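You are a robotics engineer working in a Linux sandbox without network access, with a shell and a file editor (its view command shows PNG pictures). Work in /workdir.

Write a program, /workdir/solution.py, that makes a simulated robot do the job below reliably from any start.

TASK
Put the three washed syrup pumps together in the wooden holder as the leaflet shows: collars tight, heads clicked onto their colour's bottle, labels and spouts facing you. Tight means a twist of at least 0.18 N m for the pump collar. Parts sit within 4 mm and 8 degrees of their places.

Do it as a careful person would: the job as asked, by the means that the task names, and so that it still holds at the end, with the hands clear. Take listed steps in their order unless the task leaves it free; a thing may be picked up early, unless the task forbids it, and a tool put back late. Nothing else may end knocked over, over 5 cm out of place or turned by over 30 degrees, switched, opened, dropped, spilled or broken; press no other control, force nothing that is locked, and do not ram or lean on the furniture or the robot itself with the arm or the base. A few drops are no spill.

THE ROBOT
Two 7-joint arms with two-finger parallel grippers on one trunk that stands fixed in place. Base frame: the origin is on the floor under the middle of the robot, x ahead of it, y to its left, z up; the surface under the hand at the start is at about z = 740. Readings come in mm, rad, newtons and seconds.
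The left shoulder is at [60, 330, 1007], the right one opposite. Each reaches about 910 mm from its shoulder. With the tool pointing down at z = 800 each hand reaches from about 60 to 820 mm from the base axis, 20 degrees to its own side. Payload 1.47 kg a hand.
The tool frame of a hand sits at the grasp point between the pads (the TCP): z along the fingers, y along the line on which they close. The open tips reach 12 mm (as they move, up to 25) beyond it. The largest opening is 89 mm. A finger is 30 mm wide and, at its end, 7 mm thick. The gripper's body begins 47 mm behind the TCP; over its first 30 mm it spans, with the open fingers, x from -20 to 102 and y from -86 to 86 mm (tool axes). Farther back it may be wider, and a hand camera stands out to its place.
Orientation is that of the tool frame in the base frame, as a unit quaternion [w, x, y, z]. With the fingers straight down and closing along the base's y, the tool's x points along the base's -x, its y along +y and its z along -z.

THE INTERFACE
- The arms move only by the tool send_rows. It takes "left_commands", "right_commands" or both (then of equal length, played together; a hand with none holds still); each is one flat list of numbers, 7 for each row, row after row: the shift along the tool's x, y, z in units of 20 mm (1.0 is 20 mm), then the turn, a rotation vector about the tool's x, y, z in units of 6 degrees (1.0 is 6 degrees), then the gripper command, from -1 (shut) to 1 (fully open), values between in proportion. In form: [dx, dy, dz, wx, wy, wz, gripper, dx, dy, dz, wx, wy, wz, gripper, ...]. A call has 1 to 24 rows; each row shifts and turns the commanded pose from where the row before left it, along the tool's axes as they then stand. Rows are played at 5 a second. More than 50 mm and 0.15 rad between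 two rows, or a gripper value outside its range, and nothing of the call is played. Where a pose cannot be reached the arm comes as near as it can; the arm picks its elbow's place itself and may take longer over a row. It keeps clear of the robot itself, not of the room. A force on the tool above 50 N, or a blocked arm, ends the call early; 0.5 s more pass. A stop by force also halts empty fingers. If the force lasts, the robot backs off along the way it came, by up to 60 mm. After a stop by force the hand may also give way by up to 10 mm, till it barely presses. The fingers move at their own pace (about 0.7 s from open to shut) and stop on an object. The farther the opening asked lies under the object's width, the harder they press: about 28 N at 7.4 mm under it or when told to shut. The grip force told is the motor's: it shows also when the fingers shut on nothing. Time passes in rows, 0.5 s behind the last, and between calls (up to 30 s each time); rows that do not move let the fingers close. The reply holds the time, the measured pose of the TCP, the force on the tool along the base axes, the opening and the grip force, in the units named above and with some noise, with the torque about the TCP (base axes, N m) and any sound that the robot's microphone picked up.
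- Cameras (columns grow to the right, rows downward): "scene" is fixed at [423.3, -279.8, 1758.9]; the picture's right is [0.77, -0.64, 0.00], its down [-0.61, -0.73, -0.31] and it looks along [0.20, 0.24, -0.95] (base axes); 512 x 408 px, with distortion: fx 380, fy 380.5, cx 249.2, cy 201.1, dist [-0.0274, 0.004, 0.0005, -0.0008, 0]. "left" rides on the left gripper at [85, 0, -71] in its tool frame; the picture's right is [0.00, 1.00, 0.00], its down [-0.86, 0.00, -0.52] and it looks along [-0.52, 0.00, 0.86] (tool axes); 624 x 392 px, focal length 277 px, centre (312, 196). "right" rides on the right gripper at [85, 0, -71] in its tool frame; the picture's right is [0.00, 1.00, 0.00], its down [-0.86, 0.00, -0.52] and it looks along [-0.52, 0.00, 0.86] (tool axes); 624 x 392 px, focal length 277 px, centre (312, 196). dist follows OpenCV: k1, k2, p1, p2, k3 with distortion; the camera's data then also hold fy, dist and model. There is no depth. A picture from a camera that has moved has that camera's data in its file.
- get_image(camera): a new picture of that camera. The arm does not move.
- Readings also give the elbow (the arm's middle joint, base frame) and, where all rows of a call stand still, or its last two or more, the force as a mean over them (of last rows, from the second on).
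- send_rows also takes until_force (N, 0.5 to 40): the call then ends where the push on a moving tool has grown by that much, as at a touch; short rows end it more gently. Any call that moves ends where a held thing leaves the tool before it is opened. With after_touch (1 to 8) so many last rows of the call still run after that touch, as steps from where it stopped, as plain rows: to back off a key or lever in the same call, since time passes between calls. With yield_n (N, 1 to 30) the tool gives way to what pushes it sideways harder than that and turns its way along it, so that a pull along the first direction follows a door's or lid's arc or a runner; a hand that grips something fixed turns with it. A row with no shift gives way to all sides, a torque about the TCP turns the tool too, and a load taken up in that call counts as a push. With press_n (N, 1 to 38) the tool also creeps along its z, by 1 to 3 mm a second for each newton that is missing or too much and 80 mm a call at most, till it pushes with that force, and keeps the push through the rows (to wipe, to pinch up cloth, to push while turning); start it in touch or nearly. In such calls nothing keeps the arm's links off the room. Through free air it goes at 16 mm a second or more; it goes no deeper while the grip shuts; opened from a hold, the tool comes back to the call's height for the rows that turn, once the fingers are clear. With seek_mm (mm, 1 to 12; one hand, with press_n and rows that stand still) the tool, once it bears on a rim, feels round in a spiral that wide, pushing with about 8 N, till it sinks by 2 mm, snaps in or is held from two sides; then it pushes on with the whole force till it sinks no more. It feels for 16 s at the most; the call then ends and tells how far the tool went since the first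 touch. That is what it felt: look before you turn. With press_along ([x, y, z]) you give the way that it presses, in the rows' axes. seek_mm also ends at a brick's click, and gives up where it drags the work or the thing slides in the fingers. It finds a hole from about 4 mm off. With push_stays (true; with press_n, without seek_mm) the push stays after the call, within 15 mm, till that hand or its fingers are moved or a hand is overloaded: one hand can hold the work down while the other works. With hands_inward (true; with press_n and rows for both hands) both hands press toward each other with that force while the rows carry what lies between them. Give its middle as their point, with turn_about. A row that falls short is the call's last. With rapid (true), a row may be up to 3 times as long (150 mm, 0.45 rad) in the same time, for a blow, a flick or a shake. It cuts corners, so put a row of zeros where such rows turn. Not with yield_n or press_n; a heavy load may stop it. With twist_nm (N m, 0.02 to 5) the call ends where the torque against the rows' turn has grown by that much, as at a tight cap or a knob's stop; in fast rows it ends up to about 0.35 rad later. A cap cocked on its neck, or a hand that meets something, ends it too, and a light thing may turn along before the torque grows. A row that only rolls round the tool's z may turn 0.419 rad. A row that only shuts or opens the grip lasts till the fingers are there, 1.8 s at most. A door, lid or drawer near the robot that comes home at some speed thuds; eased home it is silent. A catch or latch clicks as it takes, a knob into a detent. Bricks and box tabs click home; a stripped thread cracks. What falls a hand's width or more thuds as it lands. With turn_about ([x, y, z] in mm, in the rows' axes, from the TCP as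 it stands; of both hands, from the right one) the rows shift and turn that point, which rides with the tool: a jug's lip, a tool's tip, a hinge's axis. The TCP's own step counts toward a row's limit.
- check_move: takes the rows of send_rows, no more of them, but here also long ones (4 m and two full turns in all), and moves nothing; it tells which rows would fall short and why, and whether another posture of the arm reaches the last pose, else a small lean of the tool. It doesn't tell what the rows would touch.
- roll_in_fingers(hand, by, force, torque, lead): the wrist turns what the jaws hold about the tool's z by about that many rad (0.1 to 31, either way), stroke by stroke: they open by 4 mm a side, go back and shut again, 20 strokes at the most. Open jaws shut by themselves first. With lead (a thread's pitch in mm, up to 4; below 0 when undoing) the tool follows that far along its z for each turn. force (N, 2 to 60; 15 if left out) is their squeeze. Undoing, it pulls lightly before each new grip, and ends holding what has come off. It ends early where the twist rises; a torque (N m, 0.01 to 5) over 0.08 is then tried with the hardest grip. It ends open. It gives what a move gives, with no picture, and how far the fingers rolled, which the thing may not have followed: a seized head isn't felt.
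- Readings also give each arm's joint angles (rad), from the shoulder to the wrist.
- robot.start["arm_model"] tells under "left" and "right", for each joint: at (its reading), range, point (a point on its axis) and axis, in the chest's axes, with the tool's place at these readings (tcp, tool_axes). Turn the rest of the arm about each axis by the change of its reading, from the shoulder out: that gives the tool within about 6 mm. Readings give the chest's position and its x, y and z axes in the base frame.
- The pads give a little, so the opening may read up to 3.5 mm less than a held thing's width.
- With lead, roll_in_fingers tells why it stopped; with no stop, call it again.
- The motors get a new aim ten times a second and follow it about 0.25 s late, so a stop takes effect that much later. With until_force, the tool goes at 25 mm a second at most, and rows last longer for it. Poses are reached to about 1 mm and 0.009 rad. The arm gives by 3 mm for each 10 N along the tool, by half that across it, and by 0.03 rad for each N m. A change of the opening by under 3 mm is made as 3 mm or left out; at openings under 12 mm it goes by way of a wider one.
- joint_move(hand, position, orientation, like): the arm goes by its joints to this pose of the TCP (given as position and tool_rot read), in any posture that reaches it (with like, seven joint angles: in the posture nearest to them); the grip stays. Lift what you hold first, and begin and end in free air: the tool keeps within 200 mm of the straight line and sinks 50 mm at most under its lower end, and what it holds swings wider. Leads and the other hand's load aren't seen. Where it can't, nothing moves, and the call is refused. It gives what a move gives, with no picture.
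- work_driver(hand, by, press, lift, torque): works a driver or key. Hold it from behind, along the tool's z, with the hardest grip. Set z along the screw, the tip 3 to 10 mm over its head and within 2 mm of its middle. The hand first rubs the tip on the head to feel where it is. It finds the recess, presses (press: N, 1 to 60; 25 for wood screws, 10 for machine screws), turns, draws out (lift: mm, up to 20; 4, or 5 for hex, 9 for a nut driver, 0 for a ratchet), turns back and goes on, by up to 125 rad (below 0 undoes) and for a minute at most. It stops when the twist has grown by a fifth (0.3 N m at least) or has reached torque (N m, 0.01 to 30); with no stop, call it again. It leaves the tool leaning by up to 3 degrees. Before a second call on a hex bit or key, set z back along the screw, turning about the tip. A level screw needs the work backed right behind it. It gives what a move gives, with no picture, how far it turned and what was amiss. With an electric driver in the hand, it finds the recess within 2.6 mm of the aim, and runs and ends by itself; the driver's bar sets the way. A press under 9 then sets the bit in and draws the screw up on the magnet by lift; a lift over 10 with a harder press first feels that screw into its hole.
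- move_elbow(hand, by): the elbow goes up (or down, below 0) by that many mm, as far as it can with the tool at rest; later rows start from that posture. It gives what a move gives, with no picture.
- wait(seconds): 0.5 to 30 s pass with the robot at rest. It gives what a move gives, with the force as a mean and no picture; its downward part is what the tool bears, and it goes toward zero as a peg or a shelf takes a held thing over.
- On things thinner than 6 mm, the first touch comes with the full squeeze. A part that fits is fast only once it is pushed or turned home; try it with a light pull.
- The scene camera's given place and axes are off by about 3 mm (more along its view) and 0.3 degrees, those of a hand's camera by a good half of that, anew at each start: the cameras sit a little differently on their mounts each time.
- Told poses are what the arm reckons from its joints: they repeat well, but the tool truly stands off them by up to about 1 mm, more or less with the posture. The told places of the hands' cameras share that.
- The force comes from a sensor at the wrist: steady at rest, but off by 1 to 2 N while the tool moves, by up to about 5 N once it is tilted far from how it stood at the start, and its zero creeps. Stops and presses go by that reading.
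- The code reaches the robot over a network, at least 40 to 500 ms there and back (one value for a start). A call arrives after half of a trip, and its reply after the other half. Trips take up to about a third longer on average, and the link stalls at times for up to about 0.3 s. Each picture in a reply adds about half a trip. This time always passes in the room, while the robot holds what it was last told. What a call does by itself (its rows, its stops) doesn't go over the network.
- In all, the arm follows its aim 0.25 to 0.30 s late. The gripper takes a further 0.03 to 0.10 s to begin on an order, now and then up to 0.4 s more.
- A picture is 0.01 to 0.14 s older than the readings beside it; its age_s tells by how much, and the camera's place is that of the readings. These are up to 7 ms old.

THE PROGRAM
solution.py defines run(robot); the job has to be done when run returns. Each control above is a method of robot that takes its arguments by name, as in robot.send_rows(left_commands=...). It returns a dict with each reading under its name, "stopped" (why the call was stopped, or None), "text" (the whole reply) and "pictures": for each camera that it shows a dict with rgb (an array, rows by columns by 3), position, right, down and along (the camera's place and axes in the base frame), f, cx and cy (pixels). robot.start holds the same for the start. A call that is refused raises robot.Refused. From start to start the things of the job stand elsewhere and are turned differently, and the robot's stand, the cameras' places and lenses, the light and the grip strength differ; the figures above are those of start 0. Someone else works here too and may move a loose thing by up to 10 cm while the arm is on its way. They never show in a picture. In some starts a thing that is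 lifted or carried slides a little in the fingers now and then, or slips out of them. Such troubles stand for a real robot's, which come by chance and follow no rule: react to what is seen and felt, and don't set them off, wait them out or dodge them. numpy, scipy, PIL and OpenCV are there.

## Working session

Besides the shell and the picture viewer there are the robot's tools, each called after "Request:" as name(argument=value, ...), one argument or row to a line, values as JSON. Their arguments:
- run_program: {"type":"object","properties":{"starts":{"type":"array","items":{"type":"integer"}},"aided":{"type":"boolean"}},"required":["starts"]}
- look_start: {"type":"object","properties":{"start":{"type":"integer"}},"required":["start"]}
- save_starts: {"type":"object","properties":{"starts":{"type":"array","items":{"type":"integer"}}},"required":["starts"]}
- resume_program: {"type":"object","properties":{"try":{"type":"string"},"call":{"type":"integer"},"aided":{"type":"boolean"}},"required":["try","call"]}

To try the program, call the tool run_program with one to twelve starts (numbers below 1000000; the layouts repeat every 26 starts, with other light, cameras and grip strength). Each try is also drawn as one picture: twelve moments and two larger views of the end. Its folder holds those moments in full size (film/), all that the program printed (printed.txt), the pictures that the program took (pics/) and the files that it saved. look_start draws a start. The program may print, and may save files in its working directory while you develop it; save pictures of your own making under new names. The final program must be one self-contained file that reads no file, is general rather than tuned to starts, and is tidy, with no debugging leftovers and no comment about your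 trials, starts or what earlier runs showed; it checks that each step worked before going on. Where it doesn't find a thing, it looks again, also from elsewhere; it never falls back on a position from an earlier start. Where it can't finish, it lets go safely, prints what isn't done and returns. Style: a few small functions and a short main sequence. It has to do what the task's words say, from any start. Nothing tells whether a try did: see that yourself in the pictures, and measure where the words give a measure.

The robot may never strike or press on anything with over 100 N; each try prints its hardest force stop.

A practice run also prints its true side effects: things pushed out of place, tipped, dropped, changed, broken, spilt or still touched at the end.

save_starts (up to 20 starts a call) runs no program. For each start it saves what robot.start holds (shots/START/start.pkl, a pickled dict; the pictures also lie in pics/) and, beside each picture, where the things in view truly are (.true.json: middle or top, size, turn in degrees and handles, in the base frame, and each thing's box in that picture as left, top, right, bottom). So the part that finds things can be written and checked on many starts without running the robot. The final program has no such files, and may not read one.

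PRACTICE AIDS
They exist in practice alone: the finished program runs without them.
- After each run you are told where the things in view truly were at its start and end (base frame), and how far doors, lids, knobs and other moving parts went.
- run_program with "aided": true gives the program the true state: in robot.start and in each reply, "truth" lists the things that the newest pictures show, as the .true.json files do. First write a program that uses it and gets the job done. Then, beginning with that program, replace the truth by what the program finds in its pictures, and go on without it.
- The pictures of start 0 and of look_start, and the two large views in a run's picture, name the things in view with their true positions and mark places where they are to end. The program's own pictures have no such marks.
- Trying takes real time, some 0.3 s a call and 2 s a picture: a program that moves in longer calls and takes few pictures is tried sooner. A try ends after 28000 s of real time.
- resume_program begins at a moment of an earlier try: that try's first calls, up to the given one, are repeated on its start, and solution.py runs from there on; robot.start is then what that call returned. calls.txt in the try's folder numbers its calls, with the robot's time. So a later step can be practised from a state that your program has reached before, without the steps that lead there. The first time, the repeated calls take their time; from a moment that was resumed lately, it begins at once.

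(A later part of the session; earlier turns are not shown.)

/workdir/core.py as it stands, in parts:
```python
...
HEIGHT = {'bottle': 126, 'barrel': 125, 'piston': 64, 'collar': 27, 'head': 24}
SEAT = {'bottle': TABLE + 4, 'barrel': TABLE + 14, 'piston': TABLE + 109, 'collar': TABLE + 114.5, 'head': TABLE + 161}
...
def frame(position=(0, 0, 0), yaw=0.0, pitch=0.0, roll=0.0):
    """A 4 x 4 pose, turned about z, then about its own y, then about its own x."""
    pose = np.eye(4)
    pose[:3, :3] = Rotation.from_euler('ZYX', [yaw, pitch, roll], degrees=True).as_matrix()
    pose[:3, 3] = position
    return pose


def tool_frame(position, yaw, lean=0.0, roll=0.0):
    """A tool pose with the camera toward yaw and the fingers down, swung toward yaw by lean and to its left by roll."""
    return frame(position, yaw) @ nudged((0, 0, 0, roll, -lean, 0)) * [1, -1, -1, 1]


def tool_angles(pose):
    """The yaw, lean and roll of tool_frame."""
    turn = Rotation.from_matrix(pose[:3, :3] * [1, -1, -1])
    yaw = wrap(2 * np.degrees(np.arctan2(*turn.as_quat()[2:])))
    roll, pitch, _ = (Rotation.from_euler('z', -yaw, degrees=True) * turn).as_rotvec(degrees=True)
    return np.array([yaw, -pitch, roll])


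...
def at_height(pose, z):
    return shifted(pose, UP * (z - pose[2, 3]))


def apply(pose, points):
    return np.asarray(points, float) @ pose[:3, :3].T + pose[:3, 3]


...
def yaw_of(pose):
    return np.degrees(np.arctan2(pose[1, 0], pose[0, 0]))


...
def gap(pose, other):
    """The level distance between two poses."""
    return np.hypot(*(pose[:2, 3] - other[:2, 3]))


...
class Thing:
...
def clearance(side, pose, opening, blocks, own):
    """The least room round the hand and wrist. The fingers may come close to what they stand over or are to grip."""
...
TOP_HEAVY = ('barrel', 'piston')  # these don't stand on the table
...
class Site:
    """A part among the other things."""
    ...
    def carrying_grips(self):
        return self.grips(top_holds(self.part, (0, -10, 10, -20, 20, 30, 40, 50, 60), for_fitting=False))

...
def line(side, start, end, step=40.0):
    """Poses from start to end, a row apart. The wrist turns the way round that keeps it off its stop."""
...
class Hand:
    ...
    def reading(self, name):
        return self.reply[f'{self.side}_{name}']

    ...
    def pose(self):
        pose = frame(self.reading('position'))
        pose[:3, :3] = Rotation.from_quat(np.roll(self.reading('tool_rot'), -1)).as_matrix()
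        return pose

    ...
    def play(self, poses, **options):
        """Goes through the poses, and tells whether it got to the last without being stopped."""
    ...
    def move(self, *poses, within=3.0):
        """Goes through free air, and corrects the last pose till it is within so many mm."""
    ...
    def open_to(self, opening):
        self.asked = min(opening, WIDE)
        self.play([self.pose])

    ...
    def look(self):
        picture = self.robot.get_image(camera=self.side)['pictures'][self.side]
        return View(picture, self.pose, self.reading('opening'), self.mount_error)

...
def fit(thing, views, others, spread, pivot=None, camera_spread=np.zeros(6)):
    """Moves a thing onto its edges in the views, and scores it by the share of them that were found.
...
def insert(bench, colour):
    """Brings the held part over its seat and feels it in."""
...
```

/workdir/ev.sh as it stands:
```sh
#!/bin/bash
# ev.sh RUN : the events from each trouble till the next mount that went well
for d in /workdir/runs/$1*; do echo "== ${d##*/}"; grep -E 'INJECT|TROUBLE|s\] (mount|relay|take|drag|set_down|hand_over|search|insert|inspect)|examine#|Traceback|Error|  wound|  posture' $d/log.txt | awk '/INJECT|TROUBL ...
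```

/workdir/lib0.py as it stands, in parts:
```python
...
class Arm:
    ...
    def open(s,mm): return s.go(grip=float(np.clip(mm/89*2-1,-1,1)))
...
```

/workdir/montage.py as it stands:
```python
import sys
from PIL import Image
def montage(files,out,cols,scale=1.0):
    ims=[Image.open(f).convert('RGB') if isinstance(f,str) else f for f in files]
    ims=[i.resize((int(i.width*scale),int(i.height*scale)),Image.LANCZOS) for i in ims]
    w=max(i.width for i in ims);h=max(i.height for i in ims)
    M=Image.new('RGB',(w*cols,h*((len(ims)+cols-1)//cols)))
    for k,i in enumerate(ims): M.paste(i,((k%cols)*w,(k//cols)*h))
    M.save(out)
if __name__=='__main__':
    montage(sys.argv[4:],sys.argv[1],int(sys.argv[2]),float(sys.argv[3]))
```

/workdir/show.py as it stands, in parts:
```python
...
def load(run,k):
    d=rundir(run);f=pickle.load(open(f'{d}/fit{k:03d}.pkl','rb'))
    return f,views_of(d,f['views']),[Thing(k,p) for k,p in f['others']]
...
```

Request:
run_program(
  starts=[502,503,504],
)

```text
start 502: the program ran to its end; ended at 2130 s after 982 calls; force stops 1, the hardest at 50 N; side effects: none; picture: runs/057_start502/film.png
truly, at the start (base frame, mm): vanilla pump bottle middle [775.0, 11.0, 803.0], turned 180.0 degrees; pump barrel middle [699.0, -157.0, 816.0], turned -88.0 degrees; pump piston middle [437.0, -234.0, 776.0], turned -69.0 degrees; cherry pump bottle middle [625.0, 400.0, 803.0], turned 34.0 degrees; pump barrel middle [700.0, -207.0, 816.0], turned -88.0 degrees; pump piston middle [455.0, -281.0, 776.0], turned -69.0 degrees; mint pump bottle middle [653.0, 90.0, 803.0], turned -166.0 degrees; pump barrel middle [702.0, -257.0, 816.0], turned -88.0 degrees; pump piston middle [473.0, -328.0, 776.0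], turned -69.0 degrees; pump collar middle [618.0, -116.0, 753.0], turned 110.0 degrees; yellow pump head middle [679.0, 2.0, 752.0], turned -169.0 degrees; pump collar middle [654.0, 186.0, 753.0], turned 139.0 degrees; red pump head middle [648.0, 324.0, 752.0], turned 107.0 degrees; pump collar middle [663.0, 267.0, 753.0], turned -177.0 degrees; green pump head middle [782.0, 137.0, 752.0], turned 179.0 degrees; piston holder middle [455.0, -281.0, 752.0], turned -69.0 degrees
truly, at the end (base frame, mm): vanilla pump bottle middle [550.0, 40.0, 807.0], turned -89.0 degrees; pump piston middle [549.0, -141.0, 881.0], turned -32.0 degrees; cherry pump bottle middle [551.0, -50.0, 807.0], turned -90.0 degrees; pump piston middle [551.0, -51.0, 881.0], turned -21.0 degrees; mint pump bottle middle [549.0, -141.0, 807.0], turned -90.0 degrees; pump piston middle [550.0, 41.0, 881.0], turned 46.0 degrees; pump collar middle [551.0, -50.0, 868.0], turned -139.0 degrees; yellow pump head middle [532.0, 41.0, 913.0], turned -91.0 degrees; pump collar middle [550.0, 40.0, 868.0], turned 94.0 degrees; red pump head middle [534.0, -51.0, 914.0], turned -90.0 degrees; pump collar middle [549.0, -141.0, 868.0], turned 134.0 degrees; green pump head middle [531.0, -141.0, 913.0], turned -90.0 degrees; piston holder middle [455.0, -281.0, 752.0], turned -69.0 degrees
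Setback: the bottle slipped out of the fingers.
Setback: the bottle slipped out of the fingers.
Setback: the barrel slipped out of the fingers.
Setback: the piston slipped out of the fingers.
Setback: the left hand was stopped: stopped in row 6 (left hand): the force on the tool passed its limit at 50 N (the readings are from after the stop); the commanded pose is now the measured one.

start 503: the program ran to its end; ended at 2091 s after 922 calls; force stops 0; side effects: none; picture: runs/057_start503/film.png
truly, at the start (base frame, mm): vanilla pump bottle middle [676.0, -169.0, 803.0], turned 16.0 degrees; pump barrel middle [694.0, -271.0, 816.0], turned -69.0 degrees; pump piston middle [472.0, -351.0, 776.0], turned -81.0 degrees; cherry pump bottle middle [700.0, -57.0, 803.0], turned 30.0 degrees; pump barrel middle [712.0, -317.0, 816.0], turned -69.0 degrees; pump piston middle [479.0, -401.0, 776.0], turned -81.0 degrees; mint pump bottle middle [658.0, 223.0, 803.0], turned 107.0 degrees; pump barrel middle [730.0, -364.0, 816.0], turned -69.0 degrees; pump piston middle [487.0, -450.0, 776.0], turned -81.0 degrees; pump collar middle [850.0, 185.0, 753.0], turned 102.0 degrees; yellow pump head middle [475.0, -149.0, 752.0], turned -54.0 degrees; pump collar middle [622.0, -47.0, 753.0], turned 63.0 degrees; red pump head middle [416.0, 21.0, 754.0], turned 85.0 degrees; pump collar middle [451.0, 272.0, 753.0], turned -111.0 degrees; green pump head middle [444.0, -53.0, 752.0], turned 123.0 degrees; peg board middle [458.0, 103.0, 756.0], turned -113.0 degrees
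truly, at the end (base frame, mm): vanilla pump bottle middle [550.0, -60.0, 807.0], turned -90.0 degrees; pump piston middle [551.0, -239.0, 881.0], turned -59.0 degrees; cherry pump bottle middle [551.0, -149.0, 807.0], turned -90.0 degrees; pump piston middle [550.0, -149.0, 881.0], turned -20.0 degrees; mint pump bottle middle [551.0, -239.0, 807.0], turned -90.0 degrees; pump piston middle [549.0, -60.0, 881.0], turned -18.0 degrees; pump collar middle [551.0, -149.0, 868.0], turned -23.0 degrees; yellow pump head middle [531.0, -60.0, 913.0], turned -91.0 degrees; pump collar middle [551.0, -239.0, 868.0], turned 79.0 degrees; red pump head middle [532.0, -150.0, 913.0], turned -90.0 degrees; pump collar middle [550.0, -60.0, 868.0], turned 180.0 degrees; green pump head middle [533.0, -239.0, 913.0], turned -91.0 degrees; piston holder middle [479.0, -401.0, 752.0], turned -81.0 degrees
Setback: the bottle slipped out of the fingers.
Setback: the barrel slipped out of the fingers.
Setback: the piston slipped out of the fingers.
Setback: the collar slipped out of the fingers.
Setback: the head slipped out of the fingers.

start 504: the program ran to its end; ended at 1521 s after 707 calls; force stops 6, the hardest at 58 N; side effects: none; picture: runs/057_start504/film.png
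truly, at the start (base frame, mm): vanilla pump bottle middle [453.0, -66.0, 803.0], turned 89.0 degrees; pump barrel middle [782.0, -316.0, 816.0], turned -108.0 degrees; pump piston middle [505.0, -435.0, 776.0], turned -57.0 degrees; cherry pump bottle middle [812.0, -164.0, 803.0], turned 126.0 degrees; pump barrel middle [766.0, -364.0, 816.0], turned -108.0 degrees; pump piston middle [532.0, -477.0, 776.0], turned -57.0 degrees; mint pump bottle middle [509.0, -163.0, 803.0], turned 172.0 degrees; pump barrel middle [750.0, -411.0, 816.0], turned -108.0 degrees; pump piston middle [560.0, -519.0, 776.0], turned -57.0 degrees; pump collar middle [763.0, 183.0, 753.0], turned -110.0 degrees; yellow pump head middle [670.0, -43.0, 752.0], turned 80.0 degrees; pump collar middle [769.0, -46.0, 753.0], turned -36.0 degrees; red pump head middle [536.0, -67.0, 752.0], turned 17.0 degrees; pump collar middle [442.0, 207.0, 753.0], turned 125.0 degrees; green pump head middle [709.0, -147.0, 752.0], turned 11.0 degrees; peg board middle [580.0, 80.0, 756.0], turned -90.0 degrees
truly, at the end (base frame, mm): vanilla pump bottle middle [600.0, -109.0, 807.0], turned -90.0 degrees; pump barrel middle [600.0, -109.0, 816.0], turned -110.0 degrees; pump piston middle [601.0, -108.0, 881.0], turned -20.0 degrees; cherry pump bottle middle [600.0, -200.0, 807.0], turned -91.0 degrees; pump barrel middle [600.0, -200.0, 816.0], turned -169.0 degrees; pump piston middle [600.0, -200.0, 881.0], turned -19.0 degrees; mint pump bottle middle [600.0, -290.0, 807.0], turned -90.0 degrees; pump barrel middle [600.0, -290.0, 816.0], turned -105.0 degrees; pump piston middle [423.0, 1.0, 772.0], turned 148.0 degrees; pump collar middle [763.0, 183.0, 753.0], turned -110.0 degrees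; yellow pump head middle [670.0, -43.0, 752.0], turned 80.0 degrees; pump collar middle [769.0, -46.0, 753.0], turned -36.0 degrees; red pump head middle [536.0, -67.0, 752.0], turned 17.0 degrees; pump collar middle [442.0, 207.0, 753.0], turned 125.0 degrees; green pump head middle [709.0, -147.0, 752.0], turned 11.0 degrees; piston holder middle [531.0, -475.0, 752.0], turned -57.0 degrees
Setback: the barrel slipped out of the fingers.
Setback: the piston slipped out of the fingers.
Setback: the right hand was stopped: stopped in row 2 (right hand): the force on the tool passed its limit at 58 N (the readings are from after the stop); the commanded pose is now the measured one.
Setback: the right hand was stopped: stopped in row 2 (right hand): the force on the tool passed its limit at 57 N (the readings are from after the stop); the commanded pose is now the measured one.
Setback: the right hand was stopped: stopped in row 2 (right hand): the force on the tool passed its limit at 52 N (the readings are from after the stop); the commanded pose is now the measured one.
Setback: the right hand was stopped: stopped in row 2 (right hand): the force on the tool passed its limit at 57 N (the readings are from after the stop); the commanded pose is now the measured one.
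Setback: the right hand was stopped: stopped in row 2 (right hand): the force on the tool passed its limit at 58 N (the readings are from after the stop); the commanded pose is now the measured one.
Setback: the right hand was stopped: stopped in row 2 (right hand): the force on the tool passed its limit at 50 N (the readings are from after the stop); the commanded pose is now the measured one.
Not done: the yellow pump lacks its collar, head.
Not done: the red pump lacks its piston, collar, head.
Not done: the green pump lacks its piston, collar, head.
```

```bash
cd /workdir; ./ev.sh 057 110 45
```

```text
== 057_start502
86 TROUBLE the bottle slipped out of the fingers
97 wound left [ 2 0 -2. 2 0 0 0]
98 wound left [ 2 0 -2 1 0 0 0]
99 posture left [ 533 121 1137] [ 0. -0 0 2. -0 0 0]
116 search bottle None
130 examine#340 bottle [495 185 783] merit 0.66 edge 0.74 tilt 82
130 take bottle:red@[449 143. 774] grip(left,w49,o69,c21)
138 wound left [ 3. -0 -2 2 0 -0 -2]
139 wound left [ 3. -0 -2 2 0 -0 -2]
140 wound left [ 2 -0 -2 2 -0. -0 -2]
140 hand_over
153 set_down right [405. 49 740. ]
171 wound left [ 2 0 -1 2 0 1 1]
172 wound left [ 2 0 -2. 2. 0 1 1]
173 posture left [ 408 101. 1025] [-1 -1. 1 2. 0 1 1]
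176 examine#423 bottle [404 49 804. ] merit 0.68 edge 0.77 tilt 0
176 take bottle:red@[404 49 741. ] grip(right,w49,o69,c1)
198 INJECT drop at seat bottle [549 -50 770]
200 TROUBLE the bottle slipped out of the fingers
228 search bottle None
240 examine#745 bottle [550. -49 807] merit 0.70 edge 0.78 tilt 0
240 take bottle:red@[549 -49 744] grip(right,w49,o69,c2)
 ok
404 INJECT drop at seat barrel [549 -50 882]
406 TROUBLE the barrel slipped out of the fingers
408 wound right [-2 1 2 2 -0 1 0]
409 wound right [-2 1 2 2 -0 1 0]
410 wound right [-2 1. 2 2. -0 2. 0]
411 posture right [ 317 -512 1150. ] [-0 -0 -0 2. -0. 1 0. ]
437 search barrel None
449 examine#1081 barrel [549 -50. 816] merit 0.79 edge 0.96 tilt 0
 ok
525 INJECT drop at seat piston [ 549 -140 891. ]
527 TROUBLE the piston slipped out of the fingers
536 wound left [ 2 -0 -2. 1 -1 1 1]
537 wound left [ 2 -0 -1 1 -1 1 0]
538 posture left [ 645 73 1072] [ 0 0 -0 1 -0 0 0]
557 search piston None
569 examine#1398 piston [ 549 -140 881] merit 0.47 edge 0.79 tilt 0
575 examine#1475 piston [ 725 -229 772. ] merit 0.33 edge 0.35 tilt 1
587 examine#1548 piston [ 472. -327 771] merit 0.24 edge 0.27 tilt 1
594 examine#1591 piston [ 716. -199. 848] merit 0.29 edge 0.43 tilt 146
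 ok
827 TROUBLE the left hand was stopped: stopped in row 6 (left hand): the force on the tool passed its limit at
853 take head:green@[781 119. 740] grip(left,w62.5,o82.5,c60)
== 057_start503
74 INJECT drop at seat bottle [ 550 -239 772]
76 TROUBLE the bottle slipped out of the fingers
104 search bottle None
116 examine#310 bottle [ 551 -239 807] merit 0.66 edge 0.77 tilt 0
116 take bottle:green@[ 551 -239 744] grip(right,w49,o69,c1)
 ok
275 INJECT drop at seat barrel [ 550 -241 881]
277 TROUBLE the barrel slipped out of the fingers
304 search barrel None
316 examine#641 barrel [ 550 -239 816] merit 0.79 edge 0.95 tilt 0
 ok
376 INJECT drop at seat piston [ 550 -239 891. ]
378 TROUBLE the piston slipped out of the fingers
387 wound left [ 2 -1 -1 1 -1 1 1]
388 wound left [ 2 -1. -1 1 -1 1 1. ]
389 posture left [ 645 73 1072] [ 0 0 -0 1 -0 0 0]
408 search piston None
420 examine#1002 piston [ 550 -239 881] merit 0.49 edge 0.79 tilt 1
433 examine#1071 piston [ 487. -444 772] merit 0.22 edge 0.28 tilt 31
439 examine#1148 piston [ 748. -311 746] merit 0.33 edge 0.42 tilt 93
451 examine#1221 piston [ 472 -350 771] merit 0.22 edge 0.25 tilt 0
 ok
569 INJECT drop at seat collar [ 550 -240 919]
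571 TROUBLE the collar slipped out of the fingers
598 search collar None
610 examine#1495 collar [ 550 -239 877] merit 0.59 edge 0.78 tilt 0
 ok
741 INJECT drop at seat head [551 -60 909]
743 TROUBLE the head slipped out of the fingers
765 wound right [ 2 -0 -2 1 -0 0 0]
766 wound right [ 2 -0 -2 1 -0 0 0]
767 posture right [ 650 -200 1070. ] [ 0 0 0 1 -0 0 0]
773 search head yellow
776 wound left [ 2 -1 -0 2 -0 2. -1]
777 wound left [ 2 -1 -0 2 -0 2. -1]
778 posture left [ 241 128. 1041] [ 0 -0 -0 2 0 1 -2]
790 examine#1666 head [205 153 752] merit 0.63 edge 0.66 tilt 91
790 take head:yellow@[193 153 753] grip(left,w17.5,o37.5,c16)
802 hand_over
818 set_down right [405. -74 740. ]
837 examine#1745 head [403 -77 752. ] merit 0.82 edge 0.84 tilt 1
837 take head:yellow@[403 -77 740. ] grip(right,w26,o46,c6)
 ok
== 057_start504
159 INJECT drop at seat barrel [ 599 -108. 866]
161 TROUBLE the barrel slipped out of the fingers
170 wound left [ 2 -0 -2. 1 -1 1 1. ]
171 wound left [ 2 -0 -1 1 -1 1 0]
172 posture left [ 645 73 1108] [ 0 0 -0 1 -0 0 0]
186 wound right [ 2 -0 -2 1 -0 0 0]
187 wound right [ 2 -0 -2 1 -0 0 0]
188 posture right [ 650 -200 1108] [ 0 0. 0 1 -0 0 0]
194 search barrel None
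206 examine#365 barrel [ 598 -107 816] merit 0.70 edge 0.87 tilt 1
 ok
281 INJECT drop at seat piston [ 600 -198 890]
283 TROUBLE the piston slipped out of the fingers
294 wound left [ 2 0 -1 2 -0. 0 0]
295 wound left [ 2 0 -2. 2 0 0 0]
296 posture left [ 533 121 1072] [ 0. -0 0 2 -0 0 0]
313 search piston None
320 wound right [-2 -0 2 1 0 1 -0]
321 wound right [-2 -0 2 1 0 1 -0]
322 posture right [ 572 -203 1026. ] [-0 0 0 1 -0 1 -0]
328 examine#671 piston [ 600 -198 881] merit 0.43 edge 0.78 tilt 0
341 examine#740 piston [ 505 -433 771] merit 0.25 edge 0.29 tilt 0
354 examine#795 piston [ 526 -466 758] merit 0.45 edge 0.75 tilt 85
367 examine#834 piston [ 635 -124. 806. ] merit 0.20 edge 0.36 tilt 27
367 take piston@[ 559 -516 743] grip(right,w10,o30,c0)
385 TROUBLE the right hand was stopped: stopped in row 2 (right hand): the force on the tool passed its limit 
385 set_down right [ 560 -517 743]
418 take piston@[ 557 -516 743] grip(right,w10,o30,c1)
433 TROUBLE the right hand was stopped: stopped in row 2 (right hand): the force on the tool passed its limit 
433 set_down right [ 557 -516 743]
445 wound left [ 2 -0 -2 1 -0 0 0]
447 posture left [ 651 293. 1070. ] [ 0 0. -0 1 -0. 0 0]
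465 wound right [ 2 0 -2 2 0 0 -0]
466 wound right [ 2 0 -2 2 0 0 -0]
467 posture right [ 539. -253 1070. ] [ 0 -0 -0 2 -0 0 0]
471 take piston@[ 556 -515 743] grip(right,w10,o30,c2)
488 TROUBLE the right hand was stopped: stopped in row 2 (right hand): the force on the tool passed its limit 
488 set_down right [ 556 -515 743]
501 wound left [ 2 -0 -2 1 -0 0 0]
503 posture left [ 651 293. 1070. ] [ 0 0. -0 1 -0 0 0]
523 wound right [ 2 1 -2 2 0 0 -0]
524 wound right [ 2 1 -2 2 0 1. -0]
525 posture right [ 406. -187 1070. ] [ 0 -0 -0. 2 -0 0 0]
527 search piston None
539 examine#1177 piston [ 594. -593 746] merit 0.62 edge 0.63 tilt 93
```

```bash
cd /workdir; grep -B12 -A1 'TROUBLE the left hand was stopped' runs/057_start502/log.txt | cut -c1-190; grep -A22 's\] take head:green' runs/057_start502/log.txt | tail -23 | cut -c1-150; ls runs/057_start502/film
```

```text
[815 1850s]   press [553.   41.7 932.4] F [-3.8 -3.1 22.2]
[816 1850s]   press [553.   41.8 932.1] F [-3.6 -3.7 24.4]
[817 1851s]    ! None heard: snap
[817 1851s]   press [552.9  41.4 927.4] F [-3.3 -3.1 22.1]
[819 1854s]   open 46 -> 46.0 [552.5  40.9 927.3] F [-0.7  0.5 -0.6]
[819 1854s] inspect head:yellow@[551.7  41.3 899. ] yellow
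[822 1856s]   fit#1638 inspect head 0.70 top [550.6  40.  926.1] d [0.7 0.2 1.1] r [ 0.   0.1 -1.1] tilt 0.2 yaw 179
[822 1856s] mount head:green@[781.2 119.1 740.7]
[822 1856s] relay head:green@[781.2 119.1 740.7] [ 549.5 -140.6  901. ]
[822 1856s] take head:green@[781.2 119.1 740.7] grip(left,w62.5,o82.5,c60)
[826 1869s]   fit#1639 take head 0.78 top [782.8 117.1 765.5] d [ 1.5 -1.4  0.8] r [0.1 0.1 1. ] tilt 1.6 yaw 89
[827 1872s]    ! stopped in row 6 (left hand): the force on the tool passed i 
[827 1872s] TROUBLE the left hand was stopped: stopped in row 6 (left hand): the force on the tool passed its limit at 50 N (the readings are from after the stop); the commanded pose is now 
[827 1872s] survey
[898 1989s]   press [ 550.4 -140.1  938.2] F [-0.7  1.   4.7]
[899 1990s]   press [ 550.8 -139.8  937.4] F [-1.2  0.5  7.2]
[900 1990s]   press [ 551.3 -139.9  936.9] F [-1.8  0.8  8.9]
[901 1991s]   press [ 551.3 -139.7  935.5] F [-2.4  0.5 10.5]
[902 1992s]   press [ 551.4 -139.4  935.5] F [-2.5  0.2 11.9]
[903 1993s]   press [ 552.  -139.6  935.2] F [-2.9  0.2 14.4]
[904 1994s]   press [ 552.8 -139.4  935. ] F [-3.4 -0.1 17.2]
--
[949 2075s] take head:green@[ 548.1 -139.6  901.1] grip(right,w26,o46,c1)
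[951 2079s]   fit#1662 take head 0.62 top [ 549.5 -139.2  926.6] d [1.4 0.2 1.5] r [-0.4 -0.6 -5.1] tilt 1.0 yaw 180
[954 2083s]   feel [ 549.4 -139.2  931.5] err [ 0.5 -0.5 -0.4] F [-0.6  0.9 -0.9] op 46.0 [-0.  1. -1.]
[955 2084s]   open 0 -> 28.0 [ 549.6 -139.4  931.1] F [-0.5  0.9 -1. ]
[957 2086s]   open 46 -> 46.4 [ 549.5 -140.6  931. ] F [-0.5  0.8 -1.1]
[962 2096s]   fit#1663 measure_head head 0.56 top [ 549.5 -139.8  925.9] d [ 0.  -0.8 -0.7] r [0.5 0.1 3.5] tilt 0.5 yaw -177
[962 2096s]   fit#1664 measure_head head 0.59 top [ 550.  -139.4  925.4] d [-0.5 -0.4 -0.5] r [ 0.  -0.8  0.6] tilt 0.8 yaw -176
[962 2096s] take head:green@[ 549.7 -139.6  901.4] grip(right,w26,o46,c6)
[964 2100s]   fit#1665 take head 0.81 top [ 549.  -139.5  925.2] d [-1.  -0.1 -0.2] r [ 2.6 -4.7 -3.6] tilt 4.6 yaw -180
[969 2106s]   feel [ 548.6 -139.6  930.1] err [0.1 0.4 0. ] F [-0.5  1.  -1.1] op 45.6 [26.  5.  0.]
[970 2107s]   open 0 -> 28.0 [ 548.7 -139.3  930.2] F [-0.4  1.1 -1.1]
[975 2112s]   open 46 -> 46.4 [ 549.2 -140.7  928.9] F [-0.5  0.9 -1.1]
[980 2123s]   fit#1666 measure_head head 0.77 top [ 548.3 -140.8  924.9] d [ 1.2  0.2 -0.4] r [-0.1  0.7  0.1] tilt 0.7 yaw -180
[980 2123s]   fit#1667 measure_head head 0.78 top [ 548.3 -140.9  924.8] d [ 0.   0.  -0.1] r [ 0.  -0.1 -0.1] tilt 0.6 yaw -180
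[982 2130s] END real 1747
00_0s.png
01_44s.png
02_114s.png
03_191s.png
04_320s.png
05_449s.png
06_662s.png
07_910s.png
08_1187s.png
09_1585s.png
10_1866s.png
11_2130s.png
```

```bash
cd /workdir && export OMP_NUM_THREADS=1; sed -n '/^\[827 /,/s\] insert/p' runs/057_start502/log.txt | grep -vE 'survey [a-z]+ 0' | cut -c1-170 | head -20; cat > t_tmp.py <<'E'
import pickle,sys,glob
from core import *
np.set_printoptions(precision=1,suppress=True,linewidth=200)
things,holder,*_=pickle.load(open('runs/057_start502/state822.pkl','rb'))
t=[t for t in things if t.kind=='head' and t.colour=='green'][0];O=[o for o in things if o is not t];s=Site(t,O)
print(holder.pose[:3,3],t.pose[:3,3],yaw_of(t.pose))
for g in s.carrying_grips()[:6]:
    P=t.pose@g.offset;print(g.side,g.width,round(g.cost),P[:3,3],tool_angles(P),round(clearance(g.side,P,g.opening,s.blocks,s.own),1))
f=pickle.load(open('runs/057_start502/fit1639.pkl','rb'));T=f['views'][0][3];print(T[:3,3],tool_angles(T))
E
python t_tmp.py; python show.py 057_start502 1639w; python - <<'E'
from PIL import Image
a=Image.open('/workdir/runs/057_start502/film/10_1866s.png');import glob
f=sorted(glob.glob('/workdir/runs/057_start502/pics/*left.png'),key=lambda x:int(x.split('/')[-1].split('_')[0]))
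import json,numpy as np
c=[x for x in f if np.linalg.norm(np.array(json.load(open(x[:-4]+'.json'))['position'])[:2]-(800,100))<90];print(c[-6:])
E
```

```text
[827 1872s]    ! stopped in row 6 (left hand): the force on the tool passed i 
[827 1872s] TROUBLE the left hand was stopped: stopped in row 6 (left hand): the force on the tool passed its limit at 50 N (the readings are from after the stop); the co
[827 1872s] survey
[853 1909s] mount head:green@[781.5 119.  740.1]
[853 1909s] relay head:green@[781.5 119.  740.1] [ 549.5 -140.6  901. ]
[853 1909s] take head:green@[781.5 119.  740.1] grip(left,w62.5,o82.5,c60)
[856 1917s]   fit#1643 take head 0.83 top [780.7 118.6 764.6] d [-0.5  0.   0.5] r [ 0.5  0.2 -0.6] tilt 1.6 yaw 88
[858 1920s]   fit#1644 take head 0.83 top [781.2 118.  765.4] d [ 0.5 -0.5  0.8] r [-0.4 -0.8  0.8] tilt 1.7 yaw 88
[858 1920s]   fit#1645 take head 0.86 top [781.  118.3 765.9] d [-0.2  0.2  0.5] r [ 0.2  0.2 -0.3] tilt 1.7 yaw 88
[863 1927s]   feel [777.6 136.3 768.2] err [-0.7 -0.6 -0.1] F [0.  0.4 0.2] op 82.8 [-2. 51.  2.]
[864 1929s]   open 0 -> 64.0 [777.  135.7 768.4] F [ 0.   0.6 -0.4]
[865 1930s] set_down left [405.   -0.6 740. ]
[867 1935s]   fit#1646 see_held head 0.90 top [407.   -3.2 965.6] d [ 1.2 -0.1 -4.6] r [-0.  -0.2  0.7] tilt 0.2 yaw 47
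[870 1946s]   wound left [-0.8  1.1  1.2  2.5 -2.7  0.7  1.8]
[870 1946s]   feel [413.6  16.3 766.8] err [-0.1  0.4  1.8] F [ 0.3  0.5 -0.1] op 64.0 [-44.  50.   0.]
[871 1947s]   wound left [-0.8  1.1  1.2  2.5 -2.7  0.7  1.8]
[871 1947s]   open 82.5 -> 82.4 [413.6  16.8 768.5] F [ 0.2  0.8 -0.1]
[871 1947s] take head:green@[404.9  -0.3 740. ] grip(right,w26,o46,c8)
[872 1952s]   wound left [-2.3  1.2  2.4  2.2 -0.7  1.9  0.8]
[873 1952s]   wound left [-2.3  1.2  2.4  2.2 -0.7  1.9  0.9]
[549.6 -50.6 740. ] [781.2 119.1 740.7] 88.0705958320644
left 62.5 60 [781.1 136.4 767.2] [177.8 -19.9  -1.6] 6.8
left 62.5 60 [777.9 136.5 767.1] [-2.6 49.9  1.7] 8.8
left 62.5 64 [779.8 136.5 767.7] [-2.5 39.9  1.7] 6.0
left 62.5 69 [781.1 136.4 767.2] [177.8 -19.9  -1.6] 6.0
left 62.5 72 [777.9 136.5 767.1] [-2.6 49.9  1.7] 6.7
left 62.5 74 [779.8 136.5 767.7] [-2.5 39.9  1.7] 5.1
[780.9 135.1 972.2] [177.8 -19.8  -1.9]
['/workdir/runs/057_start502/pics/586_left.png', '/workdir/runs/057_start502/pics/649_left.png', '/workdir/runs/057_start502/pics/651_left.png', '/workdir/runs/057_start502/pics/892_left.png', '/workdir/runs/057_start502/pics/912_left.png', '/workdir/runs/057_start502/pics/914_left.png']
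```

```bash
cd /workdir && cat > solution.py <<'E'
import sys
sys.path.insert(0,'/workdir')
from core import *
np.set_printoptions(precision=2,suppress=True,linewidth=200)
def run(robot):
    h=Hand(robot,'left');h.open_to(82.5)
    P=h.pose
    print(P[:3,3],tool_angles(P),np.array(h.reading('joint angles')))
    for z in list(range(940,860,-20))+list(range(860,770,-8)):
        ok=h.play(line('left',h.pose,at_height(P,z),5),until_force=6)
        print(z,h.pose[:3,3].round(),np.array(h.reading('joint angles')),np.array(h.reading('wrist_force')).round(1),np.array(h.reading('torque')),np.round(h.reading('elbow')),str(h.reply['stopped'])[:40])
        if not ok: break
    robot.get_image(camera='scene');robot.get_image(camera='left')
    r=Hand(robot,'right');r.reply=h.reply
    r.move(tool_frame((500,-250,1050),40,40));r.move(tool_frame((600,-150,1000),55,55));r.look()
E
```

```text
(no output)
```

Request:
resume_program(
  try="057_start502",
  call=826,
)

```text
start 502: the program ran to its end; ended at 1887 s after 14 calls; force stops 0; side effects: none; picture: runs/058_start502/film.png
truly, at the start (base frame, mm): vanilla pump bottle middle [775.0, 11.0, 803.0], turned 180.0 degrees; pump barrel middle [699.0, -157.0, 816.0], turned -88.0 degrees; pump piston middle [437.0, -234.0, 776.0], turned -69.0 degrees; cherry pump bottle middle [625.0, 400.0, 803.0], turned 34.0 degrees; pump barrel middle [700.0, -207.0, 816.0], turned -88.0 degrees; pump piston middle [455.0, -281.0, 776.0], turned -69.0 degrees; mint pump bottle middle [653.0, 90.0, 803.0], turned -166.0 degrees; pump barrel middle [702.0, -257.0, 816.0], turned -88.0 degrees; pump piston middle [473.0, -328.0, 776.0], turned -69.0 degrees; pump collar middle [618.0, -116.0, 753.0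], turned 110.0 degrees; yellow pump head middle [679.0, 2.0, 752.0], turned -169.0 degrees; pump collar middle [654.0, 186.0, 753.0], turned 139.0 degrees; red pump head middle [648.0, 324.0, 752.0], turned 107.0 degrees; pump collar middle [663.0, 267.0, 753.0], turned -177.0 degrees; green pump head middle [782.0, 137.0, 752.0], turned 179.0 degrees; piston holder middle [455.0, -281.0, 752.0], turned -69.0 degrees
truly, at the end (base frame, mm): vanilla pump bottle middle [550.0, 40.0, 807.0], turned -89.0 degrees; pump piston middle [550.0, -140.0, 881.0], turned -32.0 degrees; cherry pump bottle middle [551.0, -49.0, 807.0], turned -90.0 degrees; pump piston middle [551.0, -49.0, 881.0], turned -21.0 degrees; mint pump bottle middle [550.0, -140.0, 807.0], turned -88.0 degrees; pump piston middle [550.0, 41.0, 881.0], turned 46.0 degrees; pump collar middle [551.0, -49.0, 868.0], turned -139.0 degrees; yellow pump head middle [532.0, 41.0, 913.0], turned -91.0 degrees; pump collar middle [550.0, 40.0, 868.0], turned 94.0 degrees; red pump head middle [533.0, -49.0, 915.0], turned -90.0 degrees; pump collar middle [550.0, -140.0, 868.0], turned 136.0 degrees; green pump head middle [782.0, 137.0, 752.0], turned 179.0 degrees; leaflet middle [919.0, -50.0, 973.0], turned -90.0 degrees; drying stand middle [700.0, -207.0, 805.0], turned -88.0 degrees; peg board middle [530.0, 230.0, 756.0], turned -90.0 degrees; piston holder middle [455.0, -281.0, 752.0], turned -69.0 degrees
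[780.8 135.4 972.6] [177.79 -19.89  -1.88] [-0.1   0.93  0.84  0.96 -0.85  1.19 -2.58]
940 [781. 136. 939.] [-0.13  0.94  0.82  1.04 -0.87  1.11 -2.54] [0.2 0.3 0. ] [-0.04  0.01 -0.02] [ 321.  325. 1151.] None
920 [781. 136. 920.] [-0.13  0.95  0.81  1.07 -0.88  1.08 -2.52] [-0.1  0.3 -0.2] [-0.04 -0.04  0.  ] [ 323.  327. 1147.] None
900 [780. 135. 900.] [-0.15  0.98  0.83  1.1  -0.93  1.05 -2.49] [-0.2  0.7  0. ] [-0.1  -0.03 -0.03] [ 326.  332. 1140.] None
880 [781. 135. 881.] [-0.16  1.    0.82  1.13 -0.94  1.01 -2.48] [ 0.1  0.5 -0.2] [-0.07 -0.01 -0.02] [ 329.  334. 1135.] None
860 [781. 135. 860.] [-0.15  1.02  0.8   1.14 -0.95  0.98 -2.46] [0.2 0.6 0. ] [-0.08  0.02 -0.02] [ 332.  334. 1128.] None
852 [781. 136. 852.] [-0.15  1.03  0.79  1.15 -0.96  0.96 -2.45] [ 0.   0.4 -0.3] [-0.05 -0.03 -0.02] [ 333.  334. 1126.] None
844 [781. 135. 847.] [-0.15  1.03  0.78  1.16 -0.97  0.95 -2.44] [0.7 0.8 3.8] [ 0.08 -0.07 -0.04] [ 333.  335. 1125.] None
836 [781. 135. 847.] [-0.15  1.03  0.78  1.16 -0.97  0.94 -2.44] [-0.2  0.   1.8] [ 0.09 -0.03  0.01] [ 333.  334. 1126.] stopped in row 3 (left hand): the force
```

```bash
cd /workdir && ls runs/058_start502/pics | tail -6; python - <<'E'
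from PIL import Image
import glob
f=sorted(glob.glob('/workdir/runs/058_start502/pics/*.png'),key=lambda x:int(x.split('/')[-1].split('_')[0]))[-3:]
a,b,c=[Image.open(x).convert('RGB') for x in f]
im=Image.new('RGB',(1248,800));im.paste(a.crop((170,40,400,240)).resize((460,400),Image.LANCZOS),(0,0));im.paste(b,(624,0));im.paste(c,(0,400));im.paste(c.crop((200,60,480,236)).resize((624,392),Image.LANCZOS),(624,400));im.save('/workdir/v/a.png')
E
```

```text
893_scene.json
893_scene.png
894_left.json
894_left.png
897_right.json
897_right.png
```

View /workdir/v/a.png

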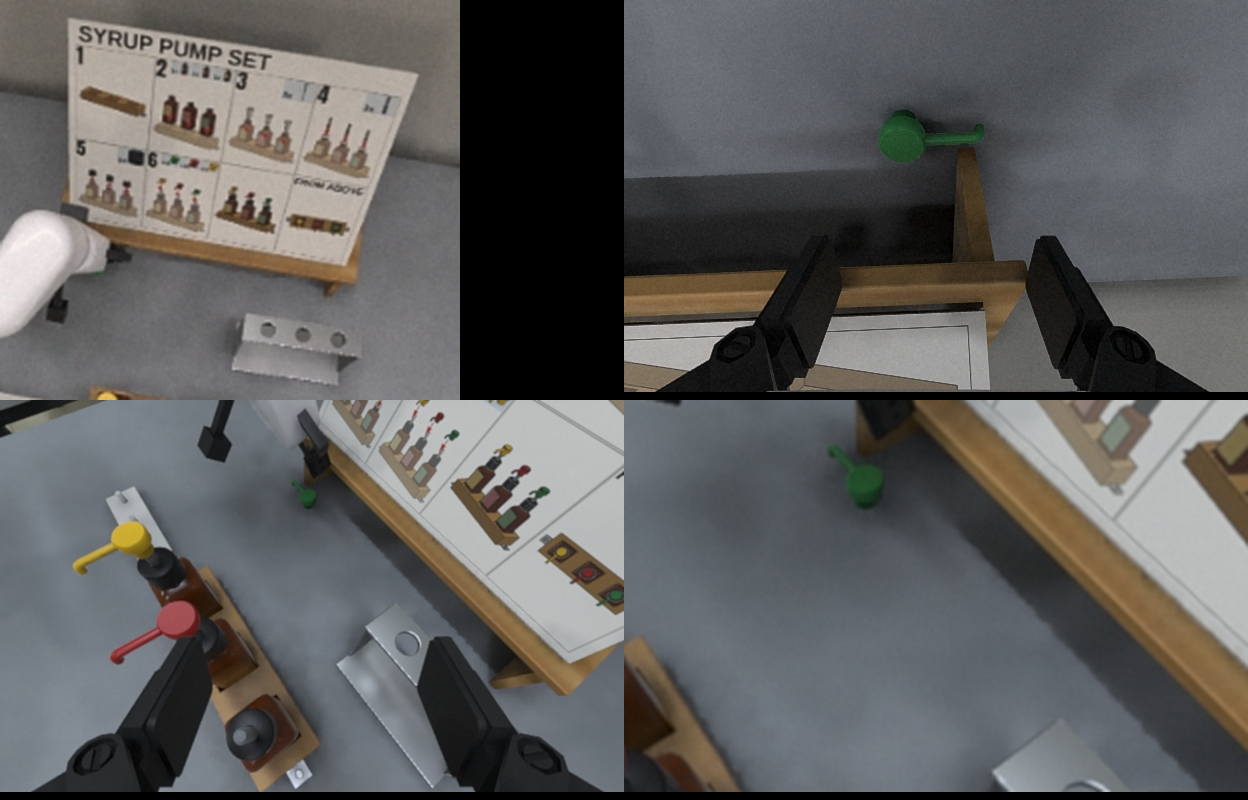

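```bash
cd /workdir && export OMP_NUM_THREADS=1; python show.py 057_start504 671a 795a; grep -E 'hints' runs/057_start504/log.txt | cut -c1-200; cat runs/0[3-5]*/log.txt | grep 'examine#' | grep -E 'piston|barrel' | awk '{for(i=1;i<=NF;i++){if($i=="merit")m=$(i+1);if($i=="edge")e=$(i+1);if($i=="tilt")t=$(i+1)}; if(t<10) print}' | sed -E 's/.*examine#[0-9]+ //; s/guess \[[^]]*\] -> //' | cut -c1-90 | head -40
```

```text
[206 390s]   hints 0.76@[ 601. -107.  817.] 0.76@[ 601. -107.  817.] 0.35@[ 601. -198.  802.] 0.33@[ 599. -197.  807.] 0.30@[ 599. -290.  807.]
[367 784s]   hints 0.36@[ 601. -198.  880.] 0.31@[ 505. -433.  772.] 0.28@[ 532. -475.  772.] 0.24@[ 587. -199.  884.] 0.23@[ 630. -113.  804.]
[539 1139s]   hints 0.64@[ 594. -593.  746.] 0.50@[ 592. -582.  746.] 0.35@[ 601. -198.  880.] 0.31@[ 557. -515.  772.] 0.27@[ 503. -432.  772.]
barrel [601.2 -50.1 816.6] merit 0.71 edge 0.90 tilt 1 views 7
barrel [ 548.1 -195.6  806.4] merit 0.39 edge 0.58 tilt 4 views 7
barrel [ 545.9 -287.8  806.7] merit 0.32 edge 0.50 tilt 4 views 7
barrel [ 551.1 -101.2  805.3] merit 0.35 edge 0.52 tilt 7 views 7
barrel [ 708.4 -299.1  816.5] merit 0.52 edge 0.91 tilt 1 views 7
barrel [ 684.4 -278.7  816.3] merit 0.51 edge 0.91 tilt 0 views 7
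barrel [549.6 -10.4 816. ] merit 0.72 edge 0.92 tilt 1 views 7
barrel [ 684.2 -278.8  815.8] merit 0.52 edge 0.92 tilt 0 views 7
piston [ 453.9 -351.   776.2] merit 0.74 edge 0.82 tilt 0 views 7
piston [ 466.6 -290.4  796. ] merit 0.72 edge 0.78 tilt 0 views 7
piston [ 548.3 -110.4  880.9] merit 0.53 edge 0.81 tilt 1 views 7
barrel [ 726.4 -353.6  816.6] merit 0.48 edge 0.86 tilt 1 views 5
piston [ 550.9 -200.7  880.6] merit 0.43 edge 0.80 tilt 1 views 7
piston [ 624.8 -391.8  771.7] merit 0.31 edge 0.35 tilt 0 views 7
barrel [ 754.2 -429.2  816.2] merit 0.50 edge 0.89 tilt 2 views 5
barrel [ 601.1 -290.7  802.2] merit 0.43 edge 0.63 tilt 1 views 7
piston [524.4   8.7 808.2] merit 0.53 edge 0.65 tilt 0 views 7
piston [ 455.5 -527.   776.4] merit 0.67 edge 0.77 tilt 0 views 7
barrel [ 666.6 -410.9  816.4] merit 0.51 edge 0.89 tilt 3 views 7
piston [ 547.3 -110.4  881.1] merit 0.57 edge 0.84 tilt 0 views 7
piston [ 548.1 -200.8  880.8] merit 0.46 edge 0.84 tilt 1 views 7
piston [ 430.2 -396.5  775.8] merit 0.74 edge 0.83 tilt 0 views 7
piston [ 578.2 -558.7  771.6] merit 0.25 edge 0.28 tilt 0 views 7
barrel [ 648.8 -285.   802.5] merit 0.22 edge 0.36 tilt 0 views 4
barrel [549.7 -50.  816.5] merit 0.79 edge 0.96 tilt 0 views 7
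piston [ 549.4 -140.3  881.2] merit 0.47 edge 0.79 tilt 0 views 7
piston [ 725.3 -229.4  772. ] merit 0.33 edge 0.35 tilt 1 views 5
piston [ 472.  -327.6  771.5] merit 0.24 edge 0.27 tilt 1 views 7
barrel [ 550.7 -239.6  816.2] merit 0.79 edge 0.95 tilt 0 views 7
piston [ 550.6 -239.7  881.1] merit 0.49 edge 0.79 tilt 1 views 7
piston [ 472.9 -350.9  771.3] merit 0.22 edge 0.25 tilt 0 views 7
barrel [ 598.7 -107.6  816.5] merit 0.70 edge 0.87 tilt 1 views 7
piston [ 600.3 -198.5  881.2] merit 0.43 edge 0.78 tilt 0 views 7
piston [ 505.1 -433.6  771.4] merit 0.25 edge 0.29 tilt 0 views 7
```

View /workdir/v/a.png

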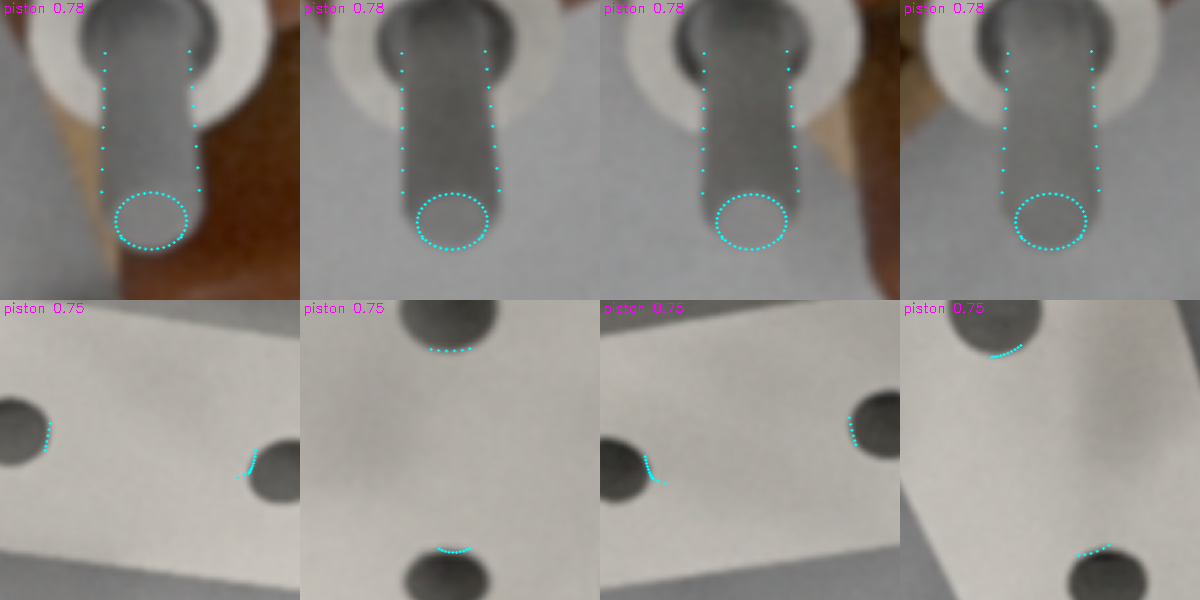

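```bash
cd /workdir && cat runs/0[3-5]*/log.txt | grep -E 'fit#[0-9]+ inspect' | awk '{k=$5;s=$6; a[k]=a[k]" "s} END{for(k in a) print k,a[k]}' | python -c "
import sys,numpy as np
for l in sys.stdin:
    k,*v=l.split();v=np.sort(np.array(v,float));print(k,len(v),v[:8],np.percentile(v,[10,50]))"
cat > t_tmp.py <<'E'
"""Scores of a part fitted in a seat that is really empty (views taken just before inserting)."""
import glob,pickle,show,sys
from core import *
out={}
for d in sorted(glob.glob('runs/033_start40[4-9]'))+sorted(glob.glob('runs/057_start50[23]')):
    L=[l.split() for l in open(d+'/log.txt') if ' insert ' in l and 'fit#' in l]
    for l in L:
        k=int(l[2][4:]);f,V,O=show.load(d,k);nxt={'bottle':'barrel','barrel':None}.get(f['kind'])
        base=Thing(f['kind'],f['after']);held=[o for o in O if o.kind in HEIGHT and o.pose[2,3]>870 and gap(o.pose,V[0].tool)<30]
        if not held or held[0].kind not in TOP_HEAVY: continue
        kind=held[0].kind;top=apply(base.pose,(0,0,HEIGHT[base.kind]));t=Thing(kind,frame((*top[:2],SEAT[kind])))
        fit(t,V,O+[base],(0.8,0.8,3,0.7,0.7,3));out.setdefault(kind,[]).append((round(t.score,2),round(t.pose[2,3]-SEAT[kind])))
for k,v in out.items(): print(k,[(float(a),b) for a,b in sorted(v)[::-1][:14]])
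E
export OMP_NUM_THREADS=1; python t_tmp.py
```

```text
barrel 107 [0.7  0.72 0.77 0.78 0.78 0.78 0.79 0.79] [0.79 0.87]
piston 98 [0.   0.45 0.45 0.46 0.5  0.5  0.51 0.52] [0.537 0.63 ]
head 43 [0.62 0.62 0.65 0.65 0.65 0.66 0.66 0.67] [0.652 0.71 ]
bottle 120 [0.73 0.74 0.74 0.75 0.76 0.76 0.76 0.77] [0.78 0.83]
collar 54 [0.71 0.73 0.74 0.74 0.76 0.77 0.77 0.77] [0.77 0.87]
barrel [(0.56, -2), (0.56, -3), (0.53, 0), (0.52, 0), (0.52, 0), (0.52, 0), (0.5, 2), (0.49, 0), (0.49, -1), (0.49, -1), (0.47, 0), (0.47, 0), (0.46, 0), (0.46, 0)]
piston [(0.42, -6), (0.32, -2), (0.31, -1), (0.31, -5), (0.3, -2), (0.28, -1), (0.28, -2), (0.28, -6), (0.27, -5), (0.26, -1), (0.26, -1), (0.26, -1), (0.25, -1), (0.25, -1)]
```

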